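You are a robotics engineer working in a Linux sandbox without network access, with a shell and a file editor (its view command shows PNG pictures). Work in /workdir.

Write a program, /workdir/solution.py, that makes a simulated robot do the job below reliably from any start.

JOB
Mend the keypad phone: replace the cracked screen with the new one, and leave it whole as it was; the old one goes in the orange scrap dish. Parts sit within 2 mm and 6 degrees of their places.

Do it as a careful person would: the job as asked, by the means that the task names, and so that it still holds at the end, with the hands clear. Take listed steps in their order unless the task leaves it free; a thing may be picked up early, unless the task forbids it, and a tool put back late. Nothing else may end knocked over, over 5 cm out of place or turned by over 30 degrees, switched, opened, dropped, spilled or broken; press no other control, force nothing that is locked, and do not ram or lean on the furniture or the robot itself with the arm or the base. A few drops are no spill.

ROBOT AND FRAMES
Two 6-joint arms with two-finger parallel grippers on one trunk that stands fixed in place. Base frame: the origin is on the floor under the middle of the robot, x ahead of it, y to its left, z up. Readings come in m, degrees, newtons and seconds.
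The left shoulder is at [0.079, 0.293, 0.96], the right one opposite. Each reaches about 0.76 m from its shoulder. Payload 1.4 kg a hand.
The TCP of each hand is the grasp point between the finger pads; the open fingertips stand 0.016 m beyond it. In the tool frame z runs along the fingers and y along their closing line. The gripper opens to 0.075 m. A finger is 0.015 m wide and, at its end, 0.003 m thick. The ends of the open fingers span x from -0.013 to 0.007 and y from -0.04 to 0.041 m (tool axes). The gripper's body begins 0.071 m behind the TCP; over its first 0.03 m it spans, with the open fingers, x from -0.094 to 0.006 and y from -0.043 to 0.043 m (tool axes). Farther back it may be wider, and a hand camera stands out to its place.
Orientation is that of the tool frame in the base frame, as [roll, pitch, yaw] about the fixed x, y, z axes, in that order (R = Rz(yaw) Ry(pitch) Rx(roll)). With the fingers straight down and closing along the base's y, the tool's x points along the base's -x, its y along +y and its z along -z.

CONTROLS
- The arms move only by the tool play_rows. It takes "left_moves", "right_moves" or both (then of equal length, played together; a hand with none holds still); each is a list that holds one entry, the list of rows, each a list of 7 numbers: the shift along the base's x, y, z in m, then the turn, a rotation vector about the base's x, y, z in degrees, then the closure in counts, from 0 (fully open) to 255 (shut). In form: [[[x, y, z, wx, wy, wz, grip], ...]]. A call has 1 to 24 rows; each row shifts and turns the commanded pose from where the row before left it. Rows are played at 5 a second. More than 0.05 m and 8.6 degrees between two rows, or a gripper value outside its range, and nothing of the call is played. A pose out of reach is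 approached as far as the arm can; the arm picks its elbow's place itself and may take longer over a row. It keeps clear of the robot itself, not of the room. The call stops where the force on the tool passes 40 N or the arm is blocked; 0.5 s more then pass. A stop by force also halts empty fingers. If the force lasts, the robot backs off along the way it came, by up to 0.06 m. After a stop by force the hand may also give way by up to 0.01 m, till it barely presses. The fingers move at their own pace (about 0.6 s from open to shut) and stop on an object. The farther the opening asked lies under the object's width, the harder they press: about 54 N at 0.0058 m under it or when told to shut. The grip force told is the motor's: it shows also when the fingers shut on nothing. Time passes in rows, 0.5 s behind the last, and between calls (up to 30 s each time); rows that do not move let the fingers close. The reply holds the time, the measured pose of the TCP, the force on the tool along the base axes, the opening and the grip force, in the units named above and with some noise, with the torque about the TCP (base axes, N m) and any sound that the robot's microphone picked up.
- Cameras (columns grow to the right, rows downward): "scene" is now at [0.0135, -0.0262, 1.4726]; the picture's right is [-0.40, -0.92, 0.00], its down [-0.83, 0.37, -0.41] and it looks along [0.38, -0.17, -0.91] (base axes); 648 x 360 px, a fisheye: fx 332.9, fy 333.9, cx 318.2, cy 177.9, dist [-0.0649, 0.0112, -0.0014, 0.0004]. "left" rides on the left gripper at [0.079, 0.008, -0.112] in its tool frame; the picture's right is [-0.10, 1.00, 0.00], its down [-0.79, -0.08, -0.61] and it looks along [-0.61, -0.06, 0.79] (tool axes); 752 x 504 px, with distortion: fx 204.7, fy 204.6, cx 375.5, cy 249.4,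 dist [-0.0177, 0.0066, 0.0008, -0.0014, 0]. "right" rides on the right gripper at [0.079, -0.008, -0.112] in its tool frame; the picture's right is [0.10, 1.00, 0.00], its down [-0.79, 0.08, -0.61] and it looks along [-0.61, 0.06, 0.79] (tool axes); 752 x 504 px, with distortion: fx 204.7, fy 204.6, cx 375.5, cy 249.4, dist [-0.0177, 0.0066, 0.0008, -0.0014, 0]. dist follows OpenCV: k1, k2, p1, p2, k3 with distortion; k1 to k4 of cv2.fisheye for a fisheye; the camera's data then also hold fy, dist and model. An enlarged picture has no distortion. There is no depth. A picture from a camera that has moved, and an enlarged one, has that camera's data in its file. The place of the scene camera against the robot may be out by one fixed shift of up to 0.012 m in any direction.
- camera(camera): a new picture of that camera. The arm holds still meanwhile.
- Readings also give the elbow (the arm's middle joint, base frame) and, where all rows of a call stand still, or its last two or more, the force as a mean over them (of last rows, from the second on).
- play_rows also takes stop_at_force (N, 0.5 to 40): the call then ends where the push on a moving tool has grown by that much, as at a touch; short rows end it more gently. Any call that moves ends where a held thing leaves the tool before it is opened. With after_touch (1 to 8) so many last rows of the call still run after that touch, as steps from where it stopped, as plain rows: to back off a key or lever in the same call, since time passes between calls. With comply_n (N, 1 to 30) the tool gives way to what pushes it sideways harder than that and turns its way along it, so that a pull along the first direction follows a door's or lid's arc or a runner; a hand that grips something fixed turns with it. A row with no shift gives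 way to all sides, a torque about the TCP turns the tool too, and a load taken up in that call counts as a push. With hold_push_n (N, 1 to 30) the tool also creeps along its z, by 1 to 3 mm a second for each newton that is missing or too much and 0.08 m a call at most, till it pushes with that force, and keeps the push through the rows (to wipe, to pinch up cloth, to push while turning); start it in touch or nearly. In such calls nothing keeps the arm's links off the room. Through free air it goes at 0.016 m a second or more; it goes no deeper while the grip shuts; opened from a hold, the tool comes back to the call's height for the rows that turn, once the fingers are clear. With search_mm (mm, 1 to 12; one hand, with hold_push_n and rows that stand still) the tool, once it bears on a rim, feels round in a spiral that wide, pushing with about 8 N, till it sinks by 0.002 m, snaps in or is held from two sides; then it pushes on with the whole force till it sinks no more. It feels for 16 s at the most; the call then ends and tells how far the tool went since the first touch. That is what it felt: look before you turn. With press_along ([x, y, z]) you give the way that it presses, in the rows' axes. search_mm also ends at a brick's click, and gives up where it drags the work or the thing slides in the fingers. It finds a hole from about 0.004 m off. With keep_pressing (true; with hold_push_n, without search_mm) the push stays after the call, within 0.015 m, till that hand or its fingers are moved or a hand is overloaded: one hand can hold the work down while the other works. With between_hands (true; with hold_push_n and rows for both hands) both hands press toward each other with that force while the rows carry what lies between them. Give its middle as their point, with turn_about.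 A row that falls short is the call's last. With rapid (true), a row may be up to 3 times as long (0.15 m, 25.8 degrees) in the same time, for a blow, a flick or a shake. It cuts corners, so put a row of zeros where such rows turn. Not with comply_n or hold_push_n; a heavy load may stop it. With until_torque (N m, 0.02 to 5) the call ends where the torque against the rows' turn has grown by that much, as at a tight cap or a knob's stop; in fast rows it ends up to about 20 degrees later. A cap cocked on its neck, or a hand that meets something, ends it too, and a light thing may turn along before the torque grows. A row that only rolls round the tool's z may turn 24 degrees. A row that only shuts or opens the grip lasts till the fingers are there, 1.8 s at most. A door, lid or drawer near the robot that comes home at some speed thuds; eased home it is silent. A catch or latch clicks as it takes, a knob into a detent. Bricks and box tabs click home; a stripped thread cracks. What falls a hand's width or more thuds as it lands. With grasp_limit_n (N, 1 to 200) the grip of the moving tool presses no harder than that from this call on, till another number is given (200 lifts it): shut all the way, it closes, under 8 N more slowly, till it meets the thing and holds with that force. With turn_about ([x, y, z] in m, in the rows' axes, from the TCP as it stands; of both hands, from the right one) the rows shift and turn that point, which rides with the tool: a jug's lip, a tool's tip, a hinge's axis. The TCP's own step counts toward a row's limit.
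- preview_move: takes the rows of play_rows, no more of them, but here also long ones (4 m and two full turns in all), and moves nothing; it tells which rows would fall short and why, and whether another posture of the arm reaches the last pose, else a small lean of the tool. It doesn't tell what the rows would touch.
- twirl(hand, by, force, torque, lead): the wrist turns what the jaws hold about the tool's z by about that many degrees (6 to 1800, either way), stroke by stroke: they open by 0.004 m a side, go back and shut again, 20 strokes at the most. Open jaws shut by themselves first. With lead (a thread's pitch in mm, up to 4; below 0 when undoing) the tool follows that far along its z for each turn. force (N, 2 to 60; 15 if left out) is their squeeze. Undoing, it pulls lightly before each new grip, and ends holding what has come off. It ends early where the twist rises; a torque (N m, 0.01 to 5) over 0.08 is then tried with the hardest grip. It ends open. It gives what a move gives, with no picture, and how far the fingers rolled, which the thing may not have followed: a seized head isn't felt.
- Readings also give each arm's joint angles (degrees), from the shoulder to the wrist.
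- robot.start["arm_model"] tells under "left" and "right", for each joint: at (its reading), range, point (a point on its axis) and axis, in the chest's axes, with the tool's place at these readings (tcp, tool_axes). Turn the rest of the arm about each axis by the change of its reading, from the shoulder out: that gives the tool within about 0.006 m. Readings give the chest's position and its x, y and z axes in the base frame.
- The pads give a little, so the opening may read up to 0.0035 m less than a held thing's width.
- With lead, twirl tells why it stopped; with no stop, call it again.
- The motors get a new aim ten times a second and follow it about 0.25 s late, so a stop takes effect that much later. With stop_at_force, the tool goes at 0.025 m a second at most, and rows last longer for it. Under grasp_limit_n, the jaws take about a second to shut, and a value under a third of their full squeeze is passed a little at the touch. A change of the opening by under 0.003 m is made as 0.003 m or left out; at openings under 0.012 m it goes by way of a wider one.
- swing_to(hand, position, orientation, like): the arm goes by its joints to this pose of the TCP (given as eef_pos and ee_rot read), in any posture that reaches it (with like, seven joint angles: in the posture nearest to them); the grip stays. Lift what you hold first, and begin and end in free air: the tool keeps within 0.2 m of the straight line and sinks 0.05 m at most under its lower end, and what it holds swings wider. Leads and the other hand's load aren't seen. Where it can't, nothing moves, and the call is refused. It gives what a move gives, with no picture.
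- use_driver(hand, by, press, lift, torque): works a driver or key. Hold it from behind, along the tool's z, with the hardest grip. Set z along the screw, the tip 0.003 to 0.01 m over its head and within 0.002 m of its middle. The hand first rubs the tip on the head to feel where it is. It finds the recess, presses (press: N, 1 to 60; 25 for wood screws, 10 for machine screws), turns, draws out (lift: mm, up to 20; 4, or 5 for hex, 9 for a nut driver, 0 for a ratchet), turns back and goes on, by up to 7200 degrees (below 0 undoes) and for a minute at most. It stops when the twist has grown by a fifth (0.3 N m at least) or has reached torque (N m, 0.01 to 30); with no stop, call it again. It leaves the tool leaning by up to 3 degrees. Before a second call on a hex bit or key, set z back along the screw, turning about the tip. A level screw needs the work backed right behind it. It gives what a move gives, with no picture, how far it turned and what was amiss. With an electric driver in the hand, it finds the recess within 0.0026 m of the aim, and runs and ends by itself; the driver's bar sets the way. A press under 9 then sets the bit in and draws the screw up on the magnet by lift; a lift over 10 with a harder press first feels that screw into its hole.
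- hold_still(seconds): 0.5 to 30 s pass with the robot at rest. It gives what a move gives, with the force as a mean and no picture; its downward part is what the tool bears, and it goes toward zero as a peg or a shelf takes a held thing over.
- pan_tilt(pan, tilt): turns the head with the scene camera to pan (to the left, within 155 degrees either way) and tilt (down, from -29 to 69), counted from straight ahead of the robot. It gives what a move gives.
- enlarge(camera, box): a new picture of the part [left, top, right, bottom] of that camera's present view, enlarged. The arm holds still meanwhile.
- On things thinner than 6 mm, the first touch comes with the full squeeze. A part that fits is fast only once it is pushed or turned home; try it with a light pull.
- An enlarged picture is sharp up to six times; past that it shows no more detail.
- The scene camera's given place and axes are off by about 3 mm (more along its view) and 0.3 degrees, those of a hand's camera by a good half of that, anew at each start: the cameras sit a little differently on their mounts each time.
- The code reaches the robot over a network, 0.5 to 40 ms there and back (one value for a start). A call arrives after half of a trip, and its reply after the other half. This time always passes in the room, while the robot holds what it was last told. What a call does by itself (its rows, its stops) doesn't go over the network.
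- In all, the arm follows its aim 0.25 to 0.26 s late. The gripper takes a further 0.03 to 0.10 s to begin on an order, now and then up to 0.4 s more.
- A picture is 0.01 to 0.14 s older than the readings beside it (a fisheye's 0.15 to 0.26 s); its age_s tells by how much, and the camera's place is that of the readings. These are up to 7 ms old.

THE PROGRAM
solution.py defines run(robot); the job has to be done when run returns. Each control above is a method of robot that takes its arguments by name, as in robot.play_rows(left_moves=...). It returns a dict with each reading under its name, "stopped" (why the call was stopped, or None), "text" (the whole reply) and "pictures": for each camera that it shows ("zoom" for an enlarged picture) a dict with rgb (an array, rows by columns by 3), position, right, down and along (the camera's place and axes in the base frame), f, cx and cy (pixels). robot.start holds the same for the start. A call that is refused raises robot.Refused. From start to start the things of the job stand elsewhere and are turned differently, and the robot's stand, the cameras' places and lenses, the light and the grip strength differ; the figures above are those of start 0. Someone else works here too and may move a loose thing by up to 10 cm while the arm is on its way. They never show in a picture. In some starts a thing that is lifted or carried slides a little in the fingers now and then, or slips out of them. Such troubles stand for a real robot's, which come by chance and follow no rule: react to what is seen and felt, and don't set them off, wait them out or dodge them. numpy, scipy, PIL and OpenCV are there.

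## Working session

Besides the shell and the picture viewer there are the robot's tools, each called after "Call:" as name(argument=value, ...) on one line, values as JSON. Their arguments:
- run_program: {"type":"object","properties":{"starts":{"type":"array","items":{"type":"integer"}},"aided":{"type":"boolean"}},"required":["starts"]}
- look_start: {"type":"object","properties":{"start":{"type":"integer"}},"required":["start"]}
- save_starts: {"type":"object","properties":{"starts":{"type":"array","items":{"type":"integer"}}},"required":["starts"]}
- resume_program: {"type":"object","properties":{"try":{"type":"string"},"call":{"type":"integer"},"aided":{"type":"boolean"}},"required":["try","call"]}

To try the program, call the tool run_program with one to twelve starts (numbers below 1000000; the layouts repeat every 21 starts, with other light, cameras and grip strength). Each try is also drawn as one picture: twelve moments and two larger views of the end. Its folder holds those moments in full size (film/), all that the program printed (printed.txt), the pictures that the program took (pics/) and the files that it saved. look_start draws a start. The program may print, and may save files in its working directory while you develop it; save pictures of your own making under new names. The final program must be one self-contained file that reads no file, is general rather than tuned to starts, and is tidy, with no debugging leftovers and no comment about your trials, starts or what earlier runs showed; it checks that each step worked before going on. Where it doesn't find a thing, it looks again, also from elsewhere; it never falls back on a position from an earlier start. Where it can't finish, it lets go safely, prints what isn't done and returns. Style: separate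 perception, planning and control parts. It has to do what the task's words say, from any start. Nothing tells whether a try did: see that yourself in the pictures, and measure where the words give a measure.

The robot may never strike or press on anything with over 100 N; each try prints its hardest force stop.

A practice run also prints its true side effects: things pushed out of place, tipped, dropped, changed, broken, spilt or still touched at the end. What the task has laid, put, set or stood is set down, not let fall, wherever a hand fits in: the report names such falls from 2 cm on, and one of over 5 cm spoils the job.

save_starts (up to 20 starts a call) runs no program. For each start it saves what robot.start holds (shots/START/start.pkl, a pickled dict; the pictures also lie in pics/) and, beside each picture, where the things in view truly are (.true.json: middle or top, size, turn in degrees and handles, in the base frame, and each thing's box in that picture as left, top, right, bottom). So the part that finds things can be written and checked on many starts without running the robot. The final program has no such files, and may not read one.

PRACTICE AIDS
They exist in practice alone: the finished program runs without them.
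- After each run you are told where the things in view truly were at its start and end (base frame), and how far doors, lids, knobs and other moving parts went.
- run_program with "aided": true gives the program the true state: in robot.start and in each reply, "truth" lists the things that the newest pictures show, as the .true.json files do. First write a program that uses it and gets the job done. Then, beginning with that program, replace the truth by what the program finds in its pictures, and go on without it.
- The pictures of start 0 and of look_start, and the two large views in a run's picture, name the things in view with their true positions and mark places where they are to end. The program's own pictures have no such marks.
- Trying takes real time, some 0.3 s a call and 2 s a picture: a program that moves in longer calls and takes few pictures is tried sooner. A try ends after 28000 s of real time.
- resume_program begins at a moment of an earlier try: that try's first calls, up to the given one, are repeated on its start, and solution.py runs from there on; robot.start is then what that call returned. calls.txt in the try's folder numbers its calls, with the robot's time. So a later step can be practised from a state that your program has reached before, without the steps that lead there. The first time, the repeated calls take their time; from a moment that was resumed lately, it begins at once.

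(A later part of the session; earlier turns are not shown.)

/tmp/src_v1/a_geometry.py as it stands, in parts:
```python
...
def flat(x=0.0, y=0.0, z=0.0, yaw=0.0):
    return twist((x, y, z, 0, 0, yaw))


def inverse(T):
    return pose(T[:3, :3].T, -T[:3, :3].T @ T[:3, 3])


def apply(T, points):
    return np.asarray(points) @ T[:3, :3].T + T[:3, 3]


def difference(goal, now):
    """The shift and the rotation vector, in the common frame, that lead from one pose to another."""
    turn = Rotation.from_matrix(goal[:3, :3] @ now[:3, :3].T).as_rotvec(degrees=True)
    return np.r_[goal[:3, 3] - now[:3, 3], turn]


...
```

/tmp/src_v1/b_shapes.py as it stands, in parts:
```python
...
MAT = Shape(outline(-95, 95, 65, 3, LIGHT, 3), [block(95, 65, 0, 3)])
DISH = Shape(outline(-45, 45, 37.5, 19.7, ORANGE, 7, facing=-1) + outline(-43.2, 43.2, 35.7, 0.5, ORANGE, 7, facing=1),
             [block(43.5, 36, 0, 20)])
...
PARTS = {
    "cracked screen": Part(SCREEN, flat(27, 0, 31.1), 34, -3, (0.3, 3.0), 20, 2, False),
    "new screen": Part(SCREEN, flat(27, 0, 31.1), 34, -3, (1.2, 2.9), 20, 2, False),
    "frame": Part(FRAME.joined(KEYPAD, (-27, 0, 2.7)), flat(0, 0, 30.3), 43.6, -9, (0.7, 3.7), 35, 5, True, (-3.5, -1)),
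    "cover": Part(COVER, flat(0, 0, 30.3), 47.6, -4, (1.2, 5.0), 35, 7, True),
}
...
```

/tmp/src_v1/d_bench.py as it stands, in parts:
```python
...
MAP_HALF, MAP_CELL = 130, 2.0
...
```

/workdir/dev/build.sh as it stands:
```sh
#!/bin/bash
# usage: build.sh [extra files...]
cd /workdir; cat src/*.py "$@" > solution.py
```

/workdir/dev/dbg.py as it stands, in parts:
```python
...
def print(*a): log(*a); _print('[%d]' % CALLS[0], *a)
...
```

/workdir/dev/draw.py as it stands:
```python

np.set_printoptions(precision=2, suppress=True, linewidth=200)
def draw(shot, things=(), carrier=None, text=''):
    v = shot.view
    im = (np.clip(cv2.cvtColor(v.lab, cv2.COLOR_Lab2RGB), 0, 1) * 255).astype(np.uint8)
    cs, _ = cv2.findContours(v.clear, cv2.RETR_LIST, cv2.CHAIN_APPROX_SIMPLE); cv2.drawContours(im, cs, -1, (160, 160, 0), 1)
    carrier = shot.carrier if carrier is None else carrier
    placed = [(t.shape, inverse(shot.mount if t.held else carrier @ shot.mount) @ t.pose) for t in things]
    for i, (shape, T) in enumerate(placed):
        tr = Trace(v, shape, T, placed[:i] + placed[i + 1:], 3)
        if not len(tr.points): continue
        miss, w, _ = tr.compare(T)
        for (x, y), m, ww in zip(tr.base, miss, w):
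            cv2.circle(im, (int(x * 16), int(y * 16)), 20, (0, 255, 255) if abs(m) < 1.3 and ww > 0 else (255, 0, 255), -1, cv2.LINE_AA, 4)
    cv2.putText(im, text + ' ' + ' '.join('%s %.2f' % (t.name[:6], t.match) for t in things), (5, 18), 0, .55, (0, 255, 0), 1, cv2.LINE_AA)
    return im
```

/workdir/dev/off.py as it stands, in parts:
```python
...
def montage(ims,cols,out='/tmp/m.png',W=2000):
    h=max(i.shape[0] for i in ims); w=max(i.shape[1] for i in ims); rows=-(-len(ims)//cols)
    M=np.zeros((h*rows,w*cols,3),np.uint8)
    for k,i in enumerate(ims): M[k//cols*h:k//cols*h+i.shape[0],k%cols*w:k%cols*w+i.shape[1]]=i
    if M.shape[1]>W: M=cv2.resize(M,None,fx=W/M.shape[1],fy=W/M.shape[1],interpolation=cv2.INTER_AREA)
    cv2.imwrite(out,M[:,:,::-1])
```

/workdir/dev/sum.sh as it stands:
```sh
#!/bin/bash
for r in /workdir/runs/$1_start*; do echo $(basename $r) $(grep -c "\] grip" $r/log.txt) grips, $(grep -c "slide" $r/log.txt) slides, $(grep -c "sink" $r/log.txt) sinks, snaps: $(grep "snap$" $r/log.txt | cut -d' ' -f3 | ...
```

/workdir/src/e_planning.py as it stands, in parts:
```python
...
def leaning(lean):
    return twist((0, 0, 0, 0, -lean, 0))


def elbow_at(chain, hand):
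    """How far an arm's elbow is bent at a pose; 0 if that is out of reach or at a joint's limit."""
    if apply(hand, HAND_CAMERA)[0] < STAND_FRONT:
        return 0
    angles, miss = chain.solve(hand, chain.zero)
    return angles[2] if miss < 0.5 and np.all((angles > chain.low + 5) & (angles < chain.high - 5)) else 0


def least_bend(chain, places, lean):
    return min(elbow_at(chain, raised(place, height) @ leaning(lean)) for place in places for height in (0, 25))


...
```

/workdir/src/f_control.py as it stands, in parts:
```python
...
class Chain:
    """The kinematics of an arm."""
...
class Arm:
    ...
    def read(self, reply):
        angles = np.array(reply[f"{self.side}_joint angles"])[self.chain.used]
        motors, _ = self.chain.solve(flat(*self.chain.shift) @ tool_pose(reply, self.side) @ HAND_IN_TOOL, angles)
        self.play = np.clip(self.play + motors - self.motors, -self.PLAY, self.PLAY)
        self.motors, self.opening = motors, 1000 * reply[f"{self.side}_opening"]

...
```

```bash
cd /workdir; cat runs/057_start65/log.txt | cut -c1-150; dev/build.sh dev/draw.py dev/dbg.py
```

```text
[165] == press the cover back on 236.7
[167]   end left 12.42 0.79
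[168]   end left 95.97 3.16
[169]   end left 36.31 0.93
[170] Trouble: the cover is not where it was expected.
[172]   end left 22.11 0.84
[173]   end left 45.0 0.16
[174] == press the cover back on None
[175]   end left 507.27 1.2
[176]   end right 309.34 1.87
[179]   end right 71.1 1.02
[181]   end right 17.99 0.82
[186] grip cover 47.0 -0.95 -0.89 0.97
[189]   end right 40.6 3.98
[190]   end right 67.61 1.84
[191]   end right 45.3 2.31
[193]   end right 5.77 0.81
[195] touch cover [-0.25  0.38  4.72  0.11 -0.09  0.15]
[198]   end right 22.0 2.18
[200]   end right 56.52 0.8
[201]   end right 312.09 0.84
[202]   end left 505.12 2.56
[205]   end left 67.69 1.52
[207]   end left 23.91 1.02
[209]   end left 8.6 0.98
[210]   end left 0.96 0.9
[213] grip cover 46.9 3.1 3.77 0.94
[216]   end left 39.05 1.16
[217]   end left 99.47 0.91
[219]   end left 14.26 0.88
[220]   seen [-0.12 -0.06 -0.14  0.02  0.04 -0.03] [ -3.6    3.06 -29.23] 0.95
[221] sink
[222]   seen [ 0.57 -0.08  1.1   0.18  0.18 -0.03] [ -3.72   3.15 -29.21] 0.96
[223] press 0.7 [ 0.7  -0.27  1.45  0.1   0.12 -0.04] 
[224] press 4 [ 0.39  0.04  0.25  0.01  0.02 -0.04] 
[225] press 10 [-0.38  0.22 -1.19  0.05 -0.02  0.01] 
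[226] press 14 [-1.05  0.2  -2.14  0.1   0.03 -0.05] 
[227] press 17 [-1.94  0.24 -4.01  0.08  0.22 -0.23] snap
[230]   end left 22.0 0.42
[232] seated cover 0.97 [-0.01 -0.    0.04  0.09 -0.06 -0.14]
[233]   end left 25.08 0.49
[234]   end left 428.62 1.25
[234] The phone is mended.
[234] cpu 10.43
```

View /workdir/runs/057_start65/film.png

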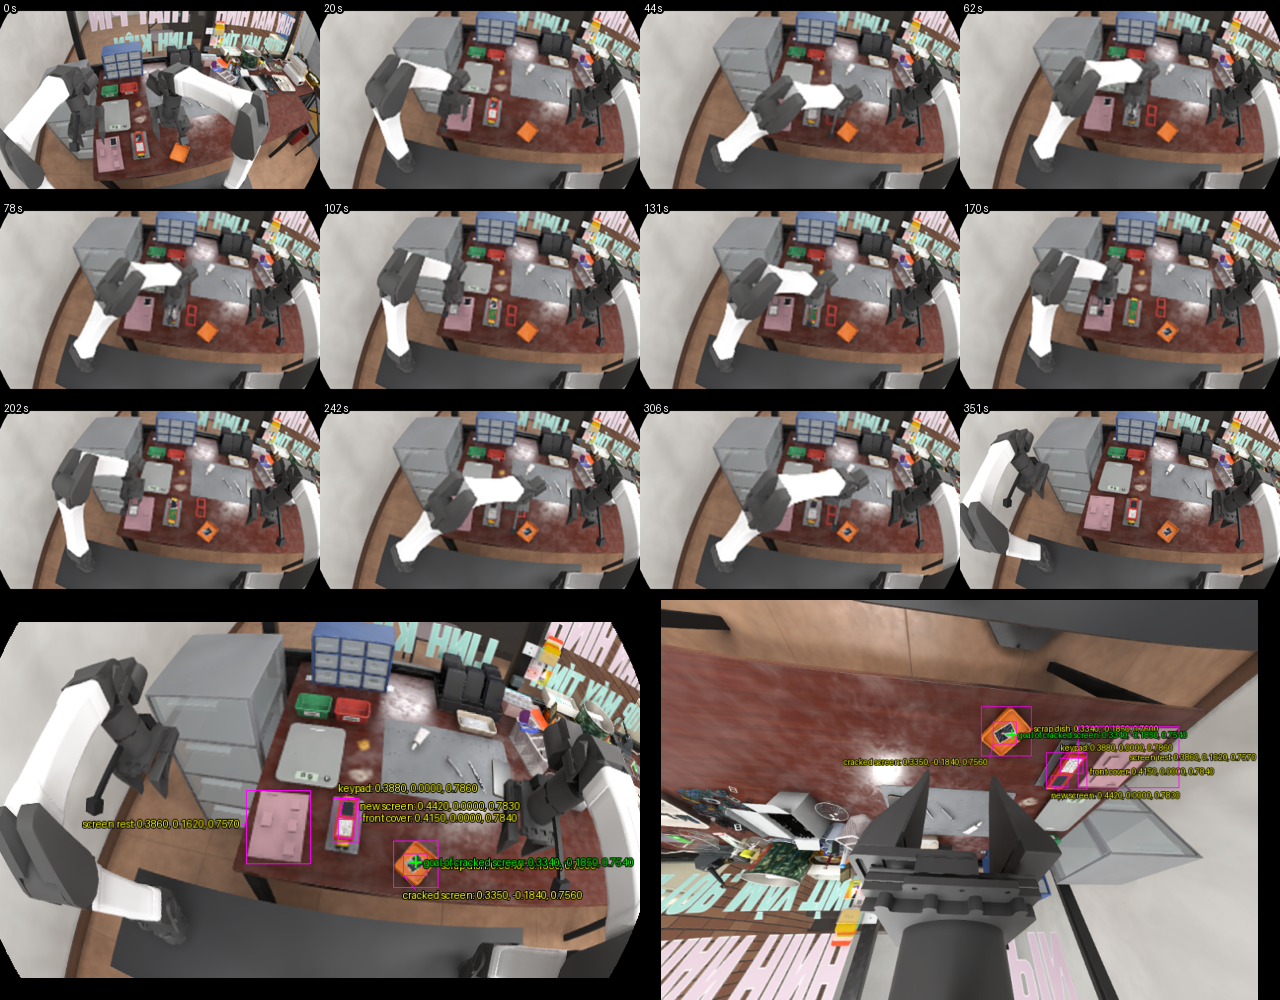

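Call:
run_program(starts=[69,70,71,72,73,74,75,76,77,78,79,80])

```text
start 69: the program ran to its end; ended at 299 s after 201 calls; force stops 0; side effects: none; picture: runs/058_start69/film.png
truly, at the start (base frame, m): new screen middle [0.524, 0.233, 0.766], turned -95.0 degrees; keypad middle [0.488, 0.15, 0.786], turned -90.0 degrees; front cover middle [0.515, 0.15, 0.784], turned -90.0 degrees; cracked screen middle [0.542, 0.15, 0.783], turned -90.0 degrees; orange scrap dish top [0.496, -0.05, 0.754], turned -54.0 degrees; screen rest middle [0.469, 0.272, 0.757], turned -95.0 degrees; scrap dish middle [0.496, -0.05, 0.76], turned -54.0 degrees; kitchen scale tare button middle [0.634, 0.215, 0.769], slid to -0.0 (shut 0.0, open 0.002)
truly, at the end (base frame, m): new screen middle [0.542, 0.15, 0.783], turned -90.0 degrees; keypad middle [0.488, 0.15, 0.786], turned -90.0 degrees; screen frame middle [0.515, 0.15, 0.783], turned -90.0 degrees; front cover middle [0.515, 0.15, 0.784], turned -90.0 degrees; cracked screen middle [0.495, -0.051, 0.756], turned -129.0 degrees; orange scrap dish top [0.496, -0.051, 0.754], turned -54.0 degrees; screen rest middle [0.469, 0.272, 0.757], turned -95.0 degrees; scrap dish middle [0.496, -0.051, 0.76], turned -54.0 degrees
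truly, parts that move: kitchen scale tare button slides from 0 (shut) to 2 (open) mm: -0 at the start, -0 to -0 on the way, -0 at the end; tweezer leg turns from 0 (shut) to 3 (open) degrees: -0 at the start, -0 to -0 on the way, -0 at the end
[201] The phone is mended.

start 70: the program ran to its end; ended at 310 s after 208 calls; force stops 0; side effects: none; picture: runs/058_start70/film.png
truly, at the start (base frame, m): new screen middle [0.576, 0.24, 0.766], turned -103.0 degrees; keypad middle [0.538, 0.15, 0.786], turned -90.0 degrees; front cover middle [0.565, 0.15, 0.784], turned -90.0 degrees; cracked screen middle [0.592, 0.15, 0.783], turned -90.0 degrees; orange scrap dish top [0.467, 0.035, 0.754], turned -87.0 degrees; scrap dish middle [0.467, 0.035, 0.76], turned -87.0 degrees; screen rest middle [0.527, 0.286, 0.757], turned -103.0 degrees; kitchen scale tare button middle [0.684, 0.215, 0.769], slid to -0.0 (shut 0.0, open 0.002)
truly, at the end (base frame, m): new screen middle [0.592, 0.15, 0.783], turned -90.0 degrees; keypad middle [0.538, 0.15, 0.786], turned -90.0 degrees; screen frame middle [0.565, 0.15, 0.783], turned -90.0 degrees; front cover middle [0.565, 0.15, 0.784], turned -90.0 degrees; cracked screen middle [0.467, 0.036, 0.756], turned -102.0 degrees; orange scrap dish top [0.467, 0.035, 0.754], turned -87.0 degrees; screen rest middle [0.527, 0.286, 0.757], turned -103.0 degrees
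truly, parts that move: kitchen scale tare button slides from 0 (shut) to 2 (open) mm: -0 at the start, -0 to -0 on the way, -0 at the end
[208] The phone is mended.

start 71: the program ran to its end; ended at 350 s after 237 calls; force stops 0; side effects: none; picture: runs/058_start71/film.png
truly, at the start (base frame, m): new screen middle [0.439, 0.196, 0.766], turned -99.0 degrees; keypad middle [0.388, 0.1, 0.786], turned -90.0 degrees; front cover middle [0.415, 0.1, 0.784], turned -90.0 degrees; cracked screen middle [0.442, 0.1, 0.783], turned -90.0 degrees; orange scrap dish top [0.34, -0.001, 0.754], turned -105.0 degrees; screen rest middle [0.387, 0.239, 0.757], turned -99.0 degrees; scrap dish middle [0.34, -0.001, 0.76], turned -105.0 degrees; kitchen scale tare button middle [0.534, 0.165, 0.769], slid to -0.0 (shut 0.0, open 0.002); kitchen scale middle [0.62, 0.22, 0.759], turned -90.0 degrees
truly, at the end (base frame, m): new screen middle [0.442, 0.1, 0.783], turned -90.0 degrees; keypad middle [0.388, 0.1, 0.786], turned -90.0 degrees; screen frame middle [0.415, 0.1, 0.783], turned -90.0 degrees; front cover middle [0.415, 0.1, 0.784], turned -90.0 degrees; cracked screen middle [0.34, -0.001, 0.756], turned -120.0 degrees; orange scrap dish top [0.34, -0.001, 0.754], turned -105.0 degrees; screen rest middle [0.387, 0.239, 0.757], turned -99.0 degrees; scrap dish middle [0.34, -0.001, 0.76], turned -105.0 degrees; kitchen scale tare button middle [0.534, 0.165, 0.769], slid to -0.0 (shut 0.0, open 0.002)
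truly, parts that move: kitchen scale tare button slides from 0 (shut) to 2 (open) mm: -0 at the start, -0 to -0 on the way, -0 at the end; tweezer leg turns from 0 (shut) to 3 (open) degrees: -0 at the start, -0 to -0 on the way, -0 at the end
[237] The phone is mended.

start 72: the program ran to its end; ended at 363 s after 230 calls; force stops 0; side effects: none; picture: runs/058_start72/film.png
truly, at the start (base frame, m): new screen middle [0.553, 0.159, 0.766], turned -92.0 degrees; keypad middle [0.488, 0.05, 0.786], turned -90.0 degrees; front cover middle [0.515, 0.05, 0.784], turned -90.0 degrees; cracked screen middle [0.542, 0.05, 0.783], turned -90.0 degrees; orange scrap dish top [0.559, -0.085, 0.754], turned -87.0 degrees; screen rest middle [0.496, 0.194, 0.757], turned -92.0 degrees; scrap dish middle [0.559, -0.085, 0.76], turned -87.0 degrees; kitchen scale tare button middle [0.634, 0.115, 0.769], slid to -0.0 (shut 0.0, open 0.002)
truly, at the end (base frame, m): new screen middle [0.542, 0.05, 0.783], turned -90.0 degrees; keypad middle [0.488, 0.05, 0.786], turned -90.0 degrees; screen frame middle [0.515, 0.05, 0.783], turned -90.0 degrees; front cover middle [0.515, 0.05, 0.784], turned -90.0 degrees; cracked screen middle [0.56, -0.085, 0.756], turned -71.0 degrees; orange scrap dish top [0.56, -0.085, 0.754], turned -87.0 degrees; screen rest middle [0.496, 0.194, 0.757], turned -92.0 degrees
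truly, parts that move: kitchen scale tare button slides from 0 (shut) to 2 (open) mm: -0 at the start, -0 to -0 on the way, -0 at the end; tweezer leg turns from 0 (shut) to 3 (open) degrees: -0 at the start, -0 to -0 on the way, -0 at the end
[230] The phone is mended.

start 73: the program ran to its end; ended at 371 s after 242 calls; force stops 0; side effects: none; picture: runs/058_start73/film.png
truly, at the start (base frame, m): new screen middle [0.481, 0.078, 0.766], turned -99.0 degrees; keypad middle [0.438, 0.0, 0.786], turned -90.0 degrees; front cover middle [0.465, 0.0, 0.784], turned -90.0 degrees; cracked screen middle [0.492, 0.0, 0.783], turned -90.0 degrees; orange scrap dish top [0.502, -0.107, 0.754], turned -118.0 degrees; screen rest middle [0.428, 0.12, 0.757], turned -99.0 degrees; scrap dish middle [0.502, -0.107, 0.76], turned -118.0 degrees; kitchen scale tare button middle [0.584, 0.065, 0.769], slid to -0.0 (shut 0.0, open 0.002); kitchen scale middle [0.67, 0.12, 0.759], turned -90.0 degrees
truly, at the end (base frame, m): new screen middle [0.492, 0.0, 0.783], turned -90.0 degrees; keypad middle [0.438, 0.0, 0.786], turned -90.0 degrees; screen frame middle [0.465, 0.0, 0.783], turned -90.0 degrees; front cover middle [0.465, 0.0, 0.784], turned -90.0 degrees; cracked screen middle [0.501, -0.107, 0.756], turned -43.0 degrees; orange scrap dish top [0.502, -0.107, 0.754], turned -118.0 degrees; screen rest middle [0.429, 0.12, 0.757], turned -99.0 degrees; scrap dish middle [0.502, -0.107, 0.76], turned -118.0 degrees
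truly, parts that move: kitchen scale tare button slides from 0 (shut) to 2 (open) mm: -0 at the start, -0 to -0 on the way, -0 at the end; tweezer leg turns from 0 (shut) to 3 (open) degrees: -0 at the start, -0 to -0 on the way, -0 at the end
[242] The phone is mended.

start 74: the program ran to its end; ended at 411 s after 265 calls; force stops 0; side effects: none; picture: runs/058_start74/film.png
truly, at the start (base frame, m): new screen middle [0.537, 0.162, 0.766], turned -79.0 degrees; keypad middle [0.488, 0.05, 0.786], turned -90.0 degrees; front cover middle [0.515, 0.05, 0.784], turned -90.0 degrees; cracked screen middle [0.542, 0.05, 0.783], turned -90.0 degrees; orange scrap dish top [0.494, -0.161, 0.754], turned -83.0 degrees; screen rest middle [0.474, 0.183, 0.757], turned -79.0 degrees; scrap dish middle [0.494, -0.161, 0.76], turned -83.0 degrees; kitchen scale tare button middle [0.634, 0.115, 0.769], slid to -0.0 (shut 0.0, open 0.002)
truly, at the end (base frame, m): new screen middle [0.542, 0.05, 0.783], turned -90.0 degrees; keypad middle [0.488, 0.05, 0.786], turned -90.0 degrees; screen frame middle [0.515, 0.05, 0.783], turned -90.0 degrees; front cover middle [0.515, 0.05, 0.784], turned -90.0 degrees; cracked screen middle [0.494, -0.161, 0.756], turned -68.0 degrees; orange scrap dish top [0.494, -0.161, 0.754], turned -83.0 degrees; scrap dish middle [0.494, -0.161, 0.76], turned -83.0 degrees; screen rest middle [0.474, 0.183, 0.757], turned -79.0 degrees
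truly, parts that move: kitchen scale tare button slides from 0 (shut) to 2 (open) mm: -0 at the start, -0 to -0 on the way, -0 at the end
[265] The phone is mended.

start 75: the program ran to its end; ended at 293 s after 196 calls; force stops 0; side effects: none; picture: runs/058_start75/film.png
truly, at the start (base frame, m): new screen middle [0.427, 0.209, 0.766], turned -99.0 degrees; keypad middle [0.388, 0.1, 0.786], turned -90.0 degrees; front cover middle [0.415, 0.1, 0.784], turned -90.0 degrees; cracked screen middle [0.442, 0.1, 0.783], turned -90.0 degrees; orange scrap dish top [0.34, -0.03, 0.754], turned -91.0 degrees; screen rest middle [0.375, 0.252, 0.757], turned -99.0 degrees; scrap dish middle [0.34, -0.03, 0.76], turned -91.0 degrees; kitchen scale tare button middle [0.534, 0.165, 0.769], slid to -0.0 (shut 0.0, open 0.002); kitchen scale middle [0.62, 0.22, 0.759], turned -90.0 degrees
truly, at the end (base frame, m): new screen middle [0.442, 0.1, 0.783], turned -90.0 degrees; keypad middle [0.388, 0.1, 0.786], turned -90.0 degrees; screen frame middle [0.415, 0.1, 0.783], turned -90.0 degrees; front cover middle [0.415, 0.1, 0.784], turned -90.0 degrees; cracked screen middle [0.338, -0.029, 0.756], turned -106.0 degrees; orange scrap dish top [0.34, -0.03, 0.754], turned -91.0 degrees; screen rest middle [0.375, 0.252, 0.757], turned -99.0 degrees; scrap dish middle [0.34, -0.03, 0.76], turned -91.0 degrees; kitchen scale tare button middle [0.534, 0.165, 0.769], slid to -0.0 (shut 0.0, open 0.002)
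truly, parts that move: kitchen scale tare button slides from 0 (shut) to 2 (open) mm: -0 at the start, -0 to -0 on the way, -0 at the end; tweezer leg turns from 0 (shut) to 3 (open) degrees: -0 at the start, -0 to -0 on the way, -0 at the end
[196] The phone is mended.

start 76: the program ran to its end; ended at 336 s after 223 calls; force stops 0; side effects: none; picture: runs/058_start76/film.png
truly, at the start (base frame, m): new screen middle [0.535, 0.181, 0.766], turned -91.0 degrees; keypad middle [0.488, 0.1, 0.786], turned -90.0 degrees; front cover middle [0.515, 0.1, 0.784], turned -90.0 degrees; cracked screen middle [0.542, 0.1, 0.783], turned -90.0 degrees; orange scrap dish top [0.517, -0.034, 0.754], turned -76.0 degrees; screen rest middle [0.477, 0.216, 0.757], turned -91.0 degrees; kitchen scale tare button middle [0.634, 0.165, 0.769], slid to -0.0 (shut 0.0, open 0.002); scrap dish middle [0.517, -0.034, 0.76], turned -76.0 degrees; kitchen scale middle [0.72, 0.22, 0.759], turned -90.0 degrees
truly, at the end (base frame, m): new screen middle [0.542, 0.1, 0.783], turned -90.0 degrees; keypad middle [0.489, 0.1, 0.786], turned -90.0 degrees; screen frame middle [0.515, 0.1, 0.783], turned -90.0 degrees; front cover middle [0.515, 0.1, 0.784], turned -90.0 degrees; cracked screen middle [0.517, -0.034, 0.756], turned -152.0 degrees; orange scrap dish top [0.518, -0.034, 0.754], turned -76.0 degrees; screen rest middle [0.477, 0.216, 0.757], turned -91.0 degrees
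truly, parts that move: kitchen scale tare button slides from 0 (shut) to 2 (open) mm: -0 at the start, -0 to -0 on the way, -0 at the end; tweezer leg turns from 0 (shut) to 3 (open) degrees: -0 at the start, -0 to -0 on the way, -0 at the end
[223] The phone is mended.

start 77: the program ran to its end; ended at 377 s after 239 calls; force stops 0; side effects: none; picture: runs/058_start77/film.png
truly, at the start (base frame, m): new screen middle [0.507, 0.153, 0.766], turned -88.0 degrees; keypad middle [0.438, 0.05, 0.786], turned -90.0 degrees; front cover middle [0.465, 0.05, 0.784], turned -90.0 degrees; cracked screen middle [0.492, 0.05, 0.783], turned -90.0 degrees; orange scrap dish top [0.402, -0.087, 0.754], turned -97.0 degrees; scrap dish middle [0.402, -0.087, 0.76], turned -97.0 degrees; screen rest middle [0.448, 0.184, 0.757], turned -88.0 degrees; kitchen scale tare button middle [0.584, 0.115, 0.769], slid to -0.0 (shut 0.0, open 0.002)
truly, at the end (base frame, m): new screen middle [0.492, 0.05, 0.783], turned -90.0 degrees; keypad middle [0.438, 0.05, 0.786], turned -90.0 degrees; screen frame middle [0.465, 0.05, 0.783], turned -90.0 degrees; front cover middle [0.465, 0.05, 0.784], turned -90.0 degrees; cracked screen middle [0.401, -0.085, 0.756], turned -113.0 degrees; orange scrap dish top [0.402, -0.087, 0.754], turned -97.0 degrees; screen rest middle [0.448, 0.184, 0.757], turned -88.0 degrees; scrap dish middle [0.402, -0.087, 0.76], turned -97.0 degrees
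truly, parts that move: kitchen scale tare button slides from 0 (shut) to 2 (open) mm: -0 at the start, -0 to -0 on the way, -0 at the end; tweezer leg turns from 0 (shut) to 3 (open) degrees: -0 at the start, -0 to -0 on the way, -0 at the end
[239] The phone is mended.

start 78: the program ran to its end; ended at 382 s after 236 calls; force stops 0; side effects: none; picture: runs/058_start78/film.png
truly, at the start (base frame, m): new screen middle [0.493, 0.119, 0.766], turned -95.0 degrees; keypad middle [0.438, 0.0, 0.786], turned -90.0 degrees; front cover middle [0.465, 0.0, 0.784], turned -90.0 degrees; cracked screen middle [0.492, 0.0, 0.783], turned -90.0 degrees; orange scrap dish top [0.458, -0.178, 0.754], turned -81.0 degrees; scrap dish middle [0.458, -0.178, 0.76], turned -81.0 degrees; screen rest middle [0.438, 0.158, 0.757], turned -95.0 degrees; kitchen scale tare button middle [0.584, 0.065, 0.769], slid to -0.0 (shut 0.0, open 0.002)
truly, at the end (base frame, m): new screen middle [0.492, 0.0, 0.783], turned -90.0 degrees; keypad middle [0.438, 0.0, 0.786], turned -90.0 degrees; screen frame middle [0.465, 0.0, 0.783], turned -90.0 degrees; front cover middle [0.465, 0.0, 0.784], turned -90.0 degrees; cracked screen middle [0.459, -0.178, 0.756], turned -81.0 degrees; orange scrap dish top [0.458, -0.178, 0.754], turned -81.0 degrees; scrap dish middle [0.458, -0.178, 0.76], turned -81.0 degrees; screen rest middle [0.438, 0.158, 0.757], turned -95.0 degrees
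truly, parts that move: kitchen scale tare button slides from 0 (shut) to 2 (open) mm: -0 at the start, -0 to -0 on the way, -0 at the end
[236] The phone is mended.

start 79: the program ran to its end; ended at 346 s after 227 calls; force stops 0; side effects: none; picture: runs/058_start79/film.png
truly, at the start (base frame, m): new screen middle [0.544, 0.16, 0.766], turned -95.0 degrees; keypad middle [0.488, 0.05, 0.786], turned -90.0 degrees; front cover middle [0.515, 0.05, 0.784], turned -90.0 degrees; cracked screen middle [0.542, 0.05, 0.783], turned -90.0 degrees; orange scrap dish top [0.46, -0.089, 0.754], turned -55.0 degrees; screen rest middle [0.489, 0.199, 0.757], turned -95.0 degrees; scrap dish middle [0.46, -0.089, 0.76], turned -55.0 degrees; kitchen scale tare button middle [0.634, 0.115, 0.769], slid to -0.0 (shut 0.0, open 0.002)
truly, at the end (base frame, m): new screen middle [0.542, 0.05, 0.783], turned -90.0 degrees; keypad middle [0.488, 0.05, 0.786], turned -90.0 degrees; screen frame middle [0.515, 0.05, 0.783], turned -90.0 degrees; front cover middle [0.515, 0.05, 0.784], turned -90.0 degrees; cracked screen middle [0.46, -0.089, 0.756], turned -130.0 degrees; orange scrap dish top [0.46, -0.089, 0.754], turned -55.0 degrees; screen rest middle [0.489, 0.199, 0.757], turned -95.0 degrees; scrap dish middle [0.46, -0.089, 0.76], turned -55.0 degrees
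truly, parts that move: kitchen scale tare button slides from 0 (shut) to 2 (open) mm: -0 at the start, -0 to -0 on the way, -0 at the end
[227] The phone is mended.

start 80: the program ran to its end; ended at 364 s after 233 calls; force stops 0; side effects: none; picture: runs/058_start80/film.png
truly, at the start (base frame, m): new screen middle [0.488, 0.124, 0.766], turned -84.0 degrees; keypad middle [0.438, 0.0, 0.786], turned -90.0 degrees; front cover middle [0.465, 0.0, 0.784], turned -90.0 degrees; cracked screen middle [0.492, 0.0, 0.783], turned -90.0 degrees; orange scrap dish top [0.449, -0.219, 0.754], turned -72.0 degrees; scrap dish middle [0.449, -0.219, 0.76], turned -72.0 degrees; screen rest middle [0.427, 0.152, 0.757], turned -84.0 degrees; kitchen scale tare button middle [0.584, 0.065, 0.769], slid to -0.0 (shut 0.0, open 0.002)
truly, at the end (base frame, m): new screen middle [0.492, 0.0, 0.783], turned -90.0 degrees; keypad middle [0.438, 0.0, 0.786], turned -90.0 degrees; screen frame middle [0.465, 0.0, 0.783], turned -90.0 degrees; front cover middle [0.465, -0.099, 0.754], turned -90.0 degrees; cracked screen middle [0.448, -0.22, 0.756], turned -72.0 degrees; orange scrap dish top [0.449, -0.219, 0.754], turned -72.0 degrees; scrap dish middle [0.449, -0.219, 0.76], turned -72.0 degrees; screen rest middle [0.427, 0.152, 0.757], turned -84.0 degrees
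truly, parts that move: kitchen scale tare button slides from 0 (shut) to 2 (open) mm: -0 at the start, -0 to -0 on the way, -0 at the end
[227] Trouble: out of reach.
[228] Trouble: out of reach.
[229] Trouble: out of reach.
[230] Trouble: out of reach.
[231] Trouble: out of reach.
[232] Trouble: out of reach.
[233] Not done: press the cover back on.
```

```bash
cd /workdir; dev/sum.sh 058; sed -n '/press the cover/,$p' runs/058_start80/log.txt | head -30; grep -h " end " runs/058_*/log.txt | awk '{print $5}' | sort -n | tail -8 | tr '\n' ' '; grep "touch cover" runs/058_start80/log.txt; ls runs/058_start80 | grep state | tr '\n' ' '
```

```text
058_start69 6 grips, 1 slides, 2 sinks, snaps: 14 17 presses 2 [201] cpu 16.98
058_start70 7 grips, 2 slides, 2 sinks, snaps: 14 17 presses 2 [208] cpu 20.59
058_start71 7 grips, 1 slides, 4 sinks, snaps: 17 17 presses 2 [237] cpu 15.39
058_start72 7 grips, 2 slides, 3 sinks, snaps: 14 17 presses 2 [230] cpu 23.11
058_start73 7 grips, 2 slides, 2 sinks, snaps: 14 17 presses 2 [242] cpu 23.17
058_start74 7 grips, 3 slides, 7 sinks, snaps: 14 14 presses 2 [265] cpu 23.92
058_start75 6 grips, 1 slides, 2 sinks, snaps: 14 17 presses 2 [196] cpu 16.18
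058_start76 7 grips, 1 slides, 2 sinks, snaps: 14 20 presses 2 [223] cpu 17.88
058_start77 8 grips, 1 slides, 2 sinks, snaps: 14 17 presses 2 [239] cpu 33.45
058_start78 7 grips, 1 slides, 2 sinks, snaps: 14 14 presses 2 [236] cpu 34.51
058_start79 8 grips, 3 slides, 2 sinks, snaps: 10 17 presses 2 [227] cpu 22.6
058_start80 8 grips, 1 slides, 1 sinks, snaps: 14 presses 1 [233] cpu 24.18
[200] == press the cover back on None
[201]   end left 29.46 0.55
[202]   end left 442.31 2.14
[203]   end right 325.17 0.84
[206]   end right 65.66 1.25
[208]   end right 24.26 1.82
[210]   end right 2.37 0.86
[211]   end right 0.75 0.45
[215] grip cover 47.0 0.06 0.02 0.98
[218]   end right 4.16 2.05
[221] touch cover [-0.75 -0.59  0.33 -0.21  0.05 -0.1 ]
[224]   end right 22.0 2.3
[226]   end right 59.47 1.09
[227]   end right 329.11 1.01
[227] Trouble: out of reach.
[228] == press the cover back on 356.1
[228] Trouble: out of reach.
[229] == press the cover back on 357.5
[229] Trouble: out of reach.
[230] == press the cover back on 359.0
[230] Trouble: out of reach.
[231] == press the cover back on 360.5
[231] Trouble: out of reach.
[232] == press the cover back on 361.9
[232] Trouble: out of reach.
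[233]   end left 3.29 2.63
[233] Not done: press the cover back on.
[233] cpu 24.18
4.67 4.77 5.1 5.5 6.14 6.61 6.91 7.29 [49] touch cover [ 0.77 -0.67  3.45 -0.04 -0.18  0.11]
[221] touch cover [-0.75 -0.59  0.33 -0.21  0.05 -0.1 ]
state006.txt state017.txt state053.txt state081.txt state133.txt state166.txt state200.txt state228.txt state229.txt state230.txt state231.txt state232.txt 
```

```bash
cd /workdir; cat > dev/st.py <<'E'
exec(open('/workdir/dev/off.py').read())
import base64,zlib
def state(run,n):
    d=pickle.loads(zlib.decompress(base64.b64decode(open(f'/workdir/runs/{run}/state{n:03d}.txt').read())))
    ch=[]
    for h in d['hands']:
        c=Chain.__new__(Chain); c.__dict__.update(h['chain']); ch.append(c)
    return d,ch
E
cat > /tmp/a.py <<'E'
exec(open('/workdir/dev/st.py').read())
for n in (53,200,228):
    d,(L,R)=state('058_start80',n); P=d['bench']['things']['cover'][0]; V=d['bench']['rest']['vise']
    print(n,difference(P,np.eye(4)),L.shift,d['hands'][0]['arm']['offset'])
    print([ (l,round(least_bend(L,[P],l))) for l in (20,24,28,30)], [ (h,round(elbow_at(L,flat(*P[:2,3],V[2,3]+h)@leaning(30)))) for h in (0,25,50,75,100)])
    print([ (l,round(elbow_at(L,P@leaning(l)))) for l in (30,35,40,45)])
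E
python3 /tmp/a.py
```

```text
53 [460.24 -97.16 763.48  -0.26   0.17   0.38] [-8.01  5.58 -2.38] [ 0.41 -2.    1.1  -1.1  -1.06  1.71]
[(20, 0), (24, 0), (28, 36), (30, 42)] [(0, 45), (25, 43), (50, 38), (75, 31), (100, 14)]
[(30, 45), (35, 56), (40, 64), (45, 71)]
200 [460.24 -97.16 763.48  -0.26   0.17   0.38] [-8.4   6.18 -2.63] [ 0.31 -2.02  1.13 -1.31 -0.85  1.81]
[(20, 0), (24, 0), (28, 35), (30, 41)] [(0, 45), (25, 42), (50, 37), (75, 30), (100, 0)]
[(30, 44), (35, 55), (40, 63), (45, 70)]
228 [457.98 -97.44 761.13  -0.51   0.12   0.1 ] [-8.4   6.18 -2.63] [ 0.31 -2.02  1.13 -1.31 -0.85  1.81]
[(20, 0), (24, 14), (28, 38), (30, 44)] [(0, 46), (25, 43), (50, 39), (75, 32), (100, 14)]
[(30, 47), (35, 57), (40, 65), (45, 72)]
```

```bash
cd /workdir; cat dev/t26.py; cat > /tmp/a.py <<'E'
exec(open('/workdir/dev/st.py').read())
import os
ims=[]
for run in ['058_start80','058_start78','058_start74','058_start72','058_start77','058_start70']:
    n=sorted(int(f[5:8]) for f in os.listdir('/workdir/runs/'+run) if f.startswith('state'))[2]
    d,(L,R)=state(run,n); b=d['bench']; V=b['rest']['vise']; im=np.dstack([b['rest']['table']*120]*3).astype(np.uint8)
    shapes=dict(mat=MAT,dish=DISH,**{k:p.shape for k,p in PARTS.items()})
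    for k,(P,_,_) in b['things'].items():
        c=apply(inverse(V)@P,shapes[k].corners)[:,:2]/MAP_CELL+MAP_HALF
        cv2.polylines(im,[cv2.convexHull(np.round(c).astype(np.int32))],True,(255,80,80) if k=='cover' else (80,255,80),1)
    ims.append(cv2.resize(np.ascontiguousarray(im.transpose(1,0,2)[::-1,::-1]),None,fx=2,fy=2,interpolation=0))
montage(ims,3)
E
python3 /tmp/a.py
```

```text
exec(open('/workdir/dev/off.py').read())
import os; os.chdir('/tmp')
exec(open('/workdir/dev/dbg.py').read()); print=_print
latest={}
for d in sorted(glob.glob('/workdir/runs/0[34]*_start*')):
    st=sorted(glob.glob(d+'/state0*.txt'))
    if len(st)>=4 and int(d.split('/')[-1][:3])<=42: latest[int(d.split('start')[-1])]=st[1]
for k in sorted(latest):
    try: job=thaw(None,open(latest[k]).read())
    except Exception as e: print(k,latest[k],e); continue
    b=job.bench; L,R=job.left.arm.chain,job.right.arm.chain
    out=[k,b.vise[:2,3].round()]
    scr=b.things['cracked screen'].pose; lean=best_lean(L,[scr]); out+=['lean',lean,round(least_bend(L,[scr],lean))]
    ns=b.things['new screen'].pose; lean=best_lean(L,[ns,scr]); out+=['new',lean,round(least_bend(L,[ns],lean))]
    def fake(hand,name,onward):
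        class H:
            def set_down(s,p): b.things[name]=replace(b.things[name],pose=p); out.extend([name,p[:2,3].round(),round(yaw_of(p))])
            def put_on(s,*a): out.extend([name,hand.arm.side,a[0]]); raise StopIteration
        return H()
    job.take=fake; job.use=lambda *a:None
    t=time.process_time()
    for step in job.steps[-6:-3]:
        try: step[1]()
        except StopIteration: pass
        except Missed as e: out.append(str(e))
        out.append('%.1fs'%(time.process_time()-t)); t=time.process_time()
    print(*out)
```

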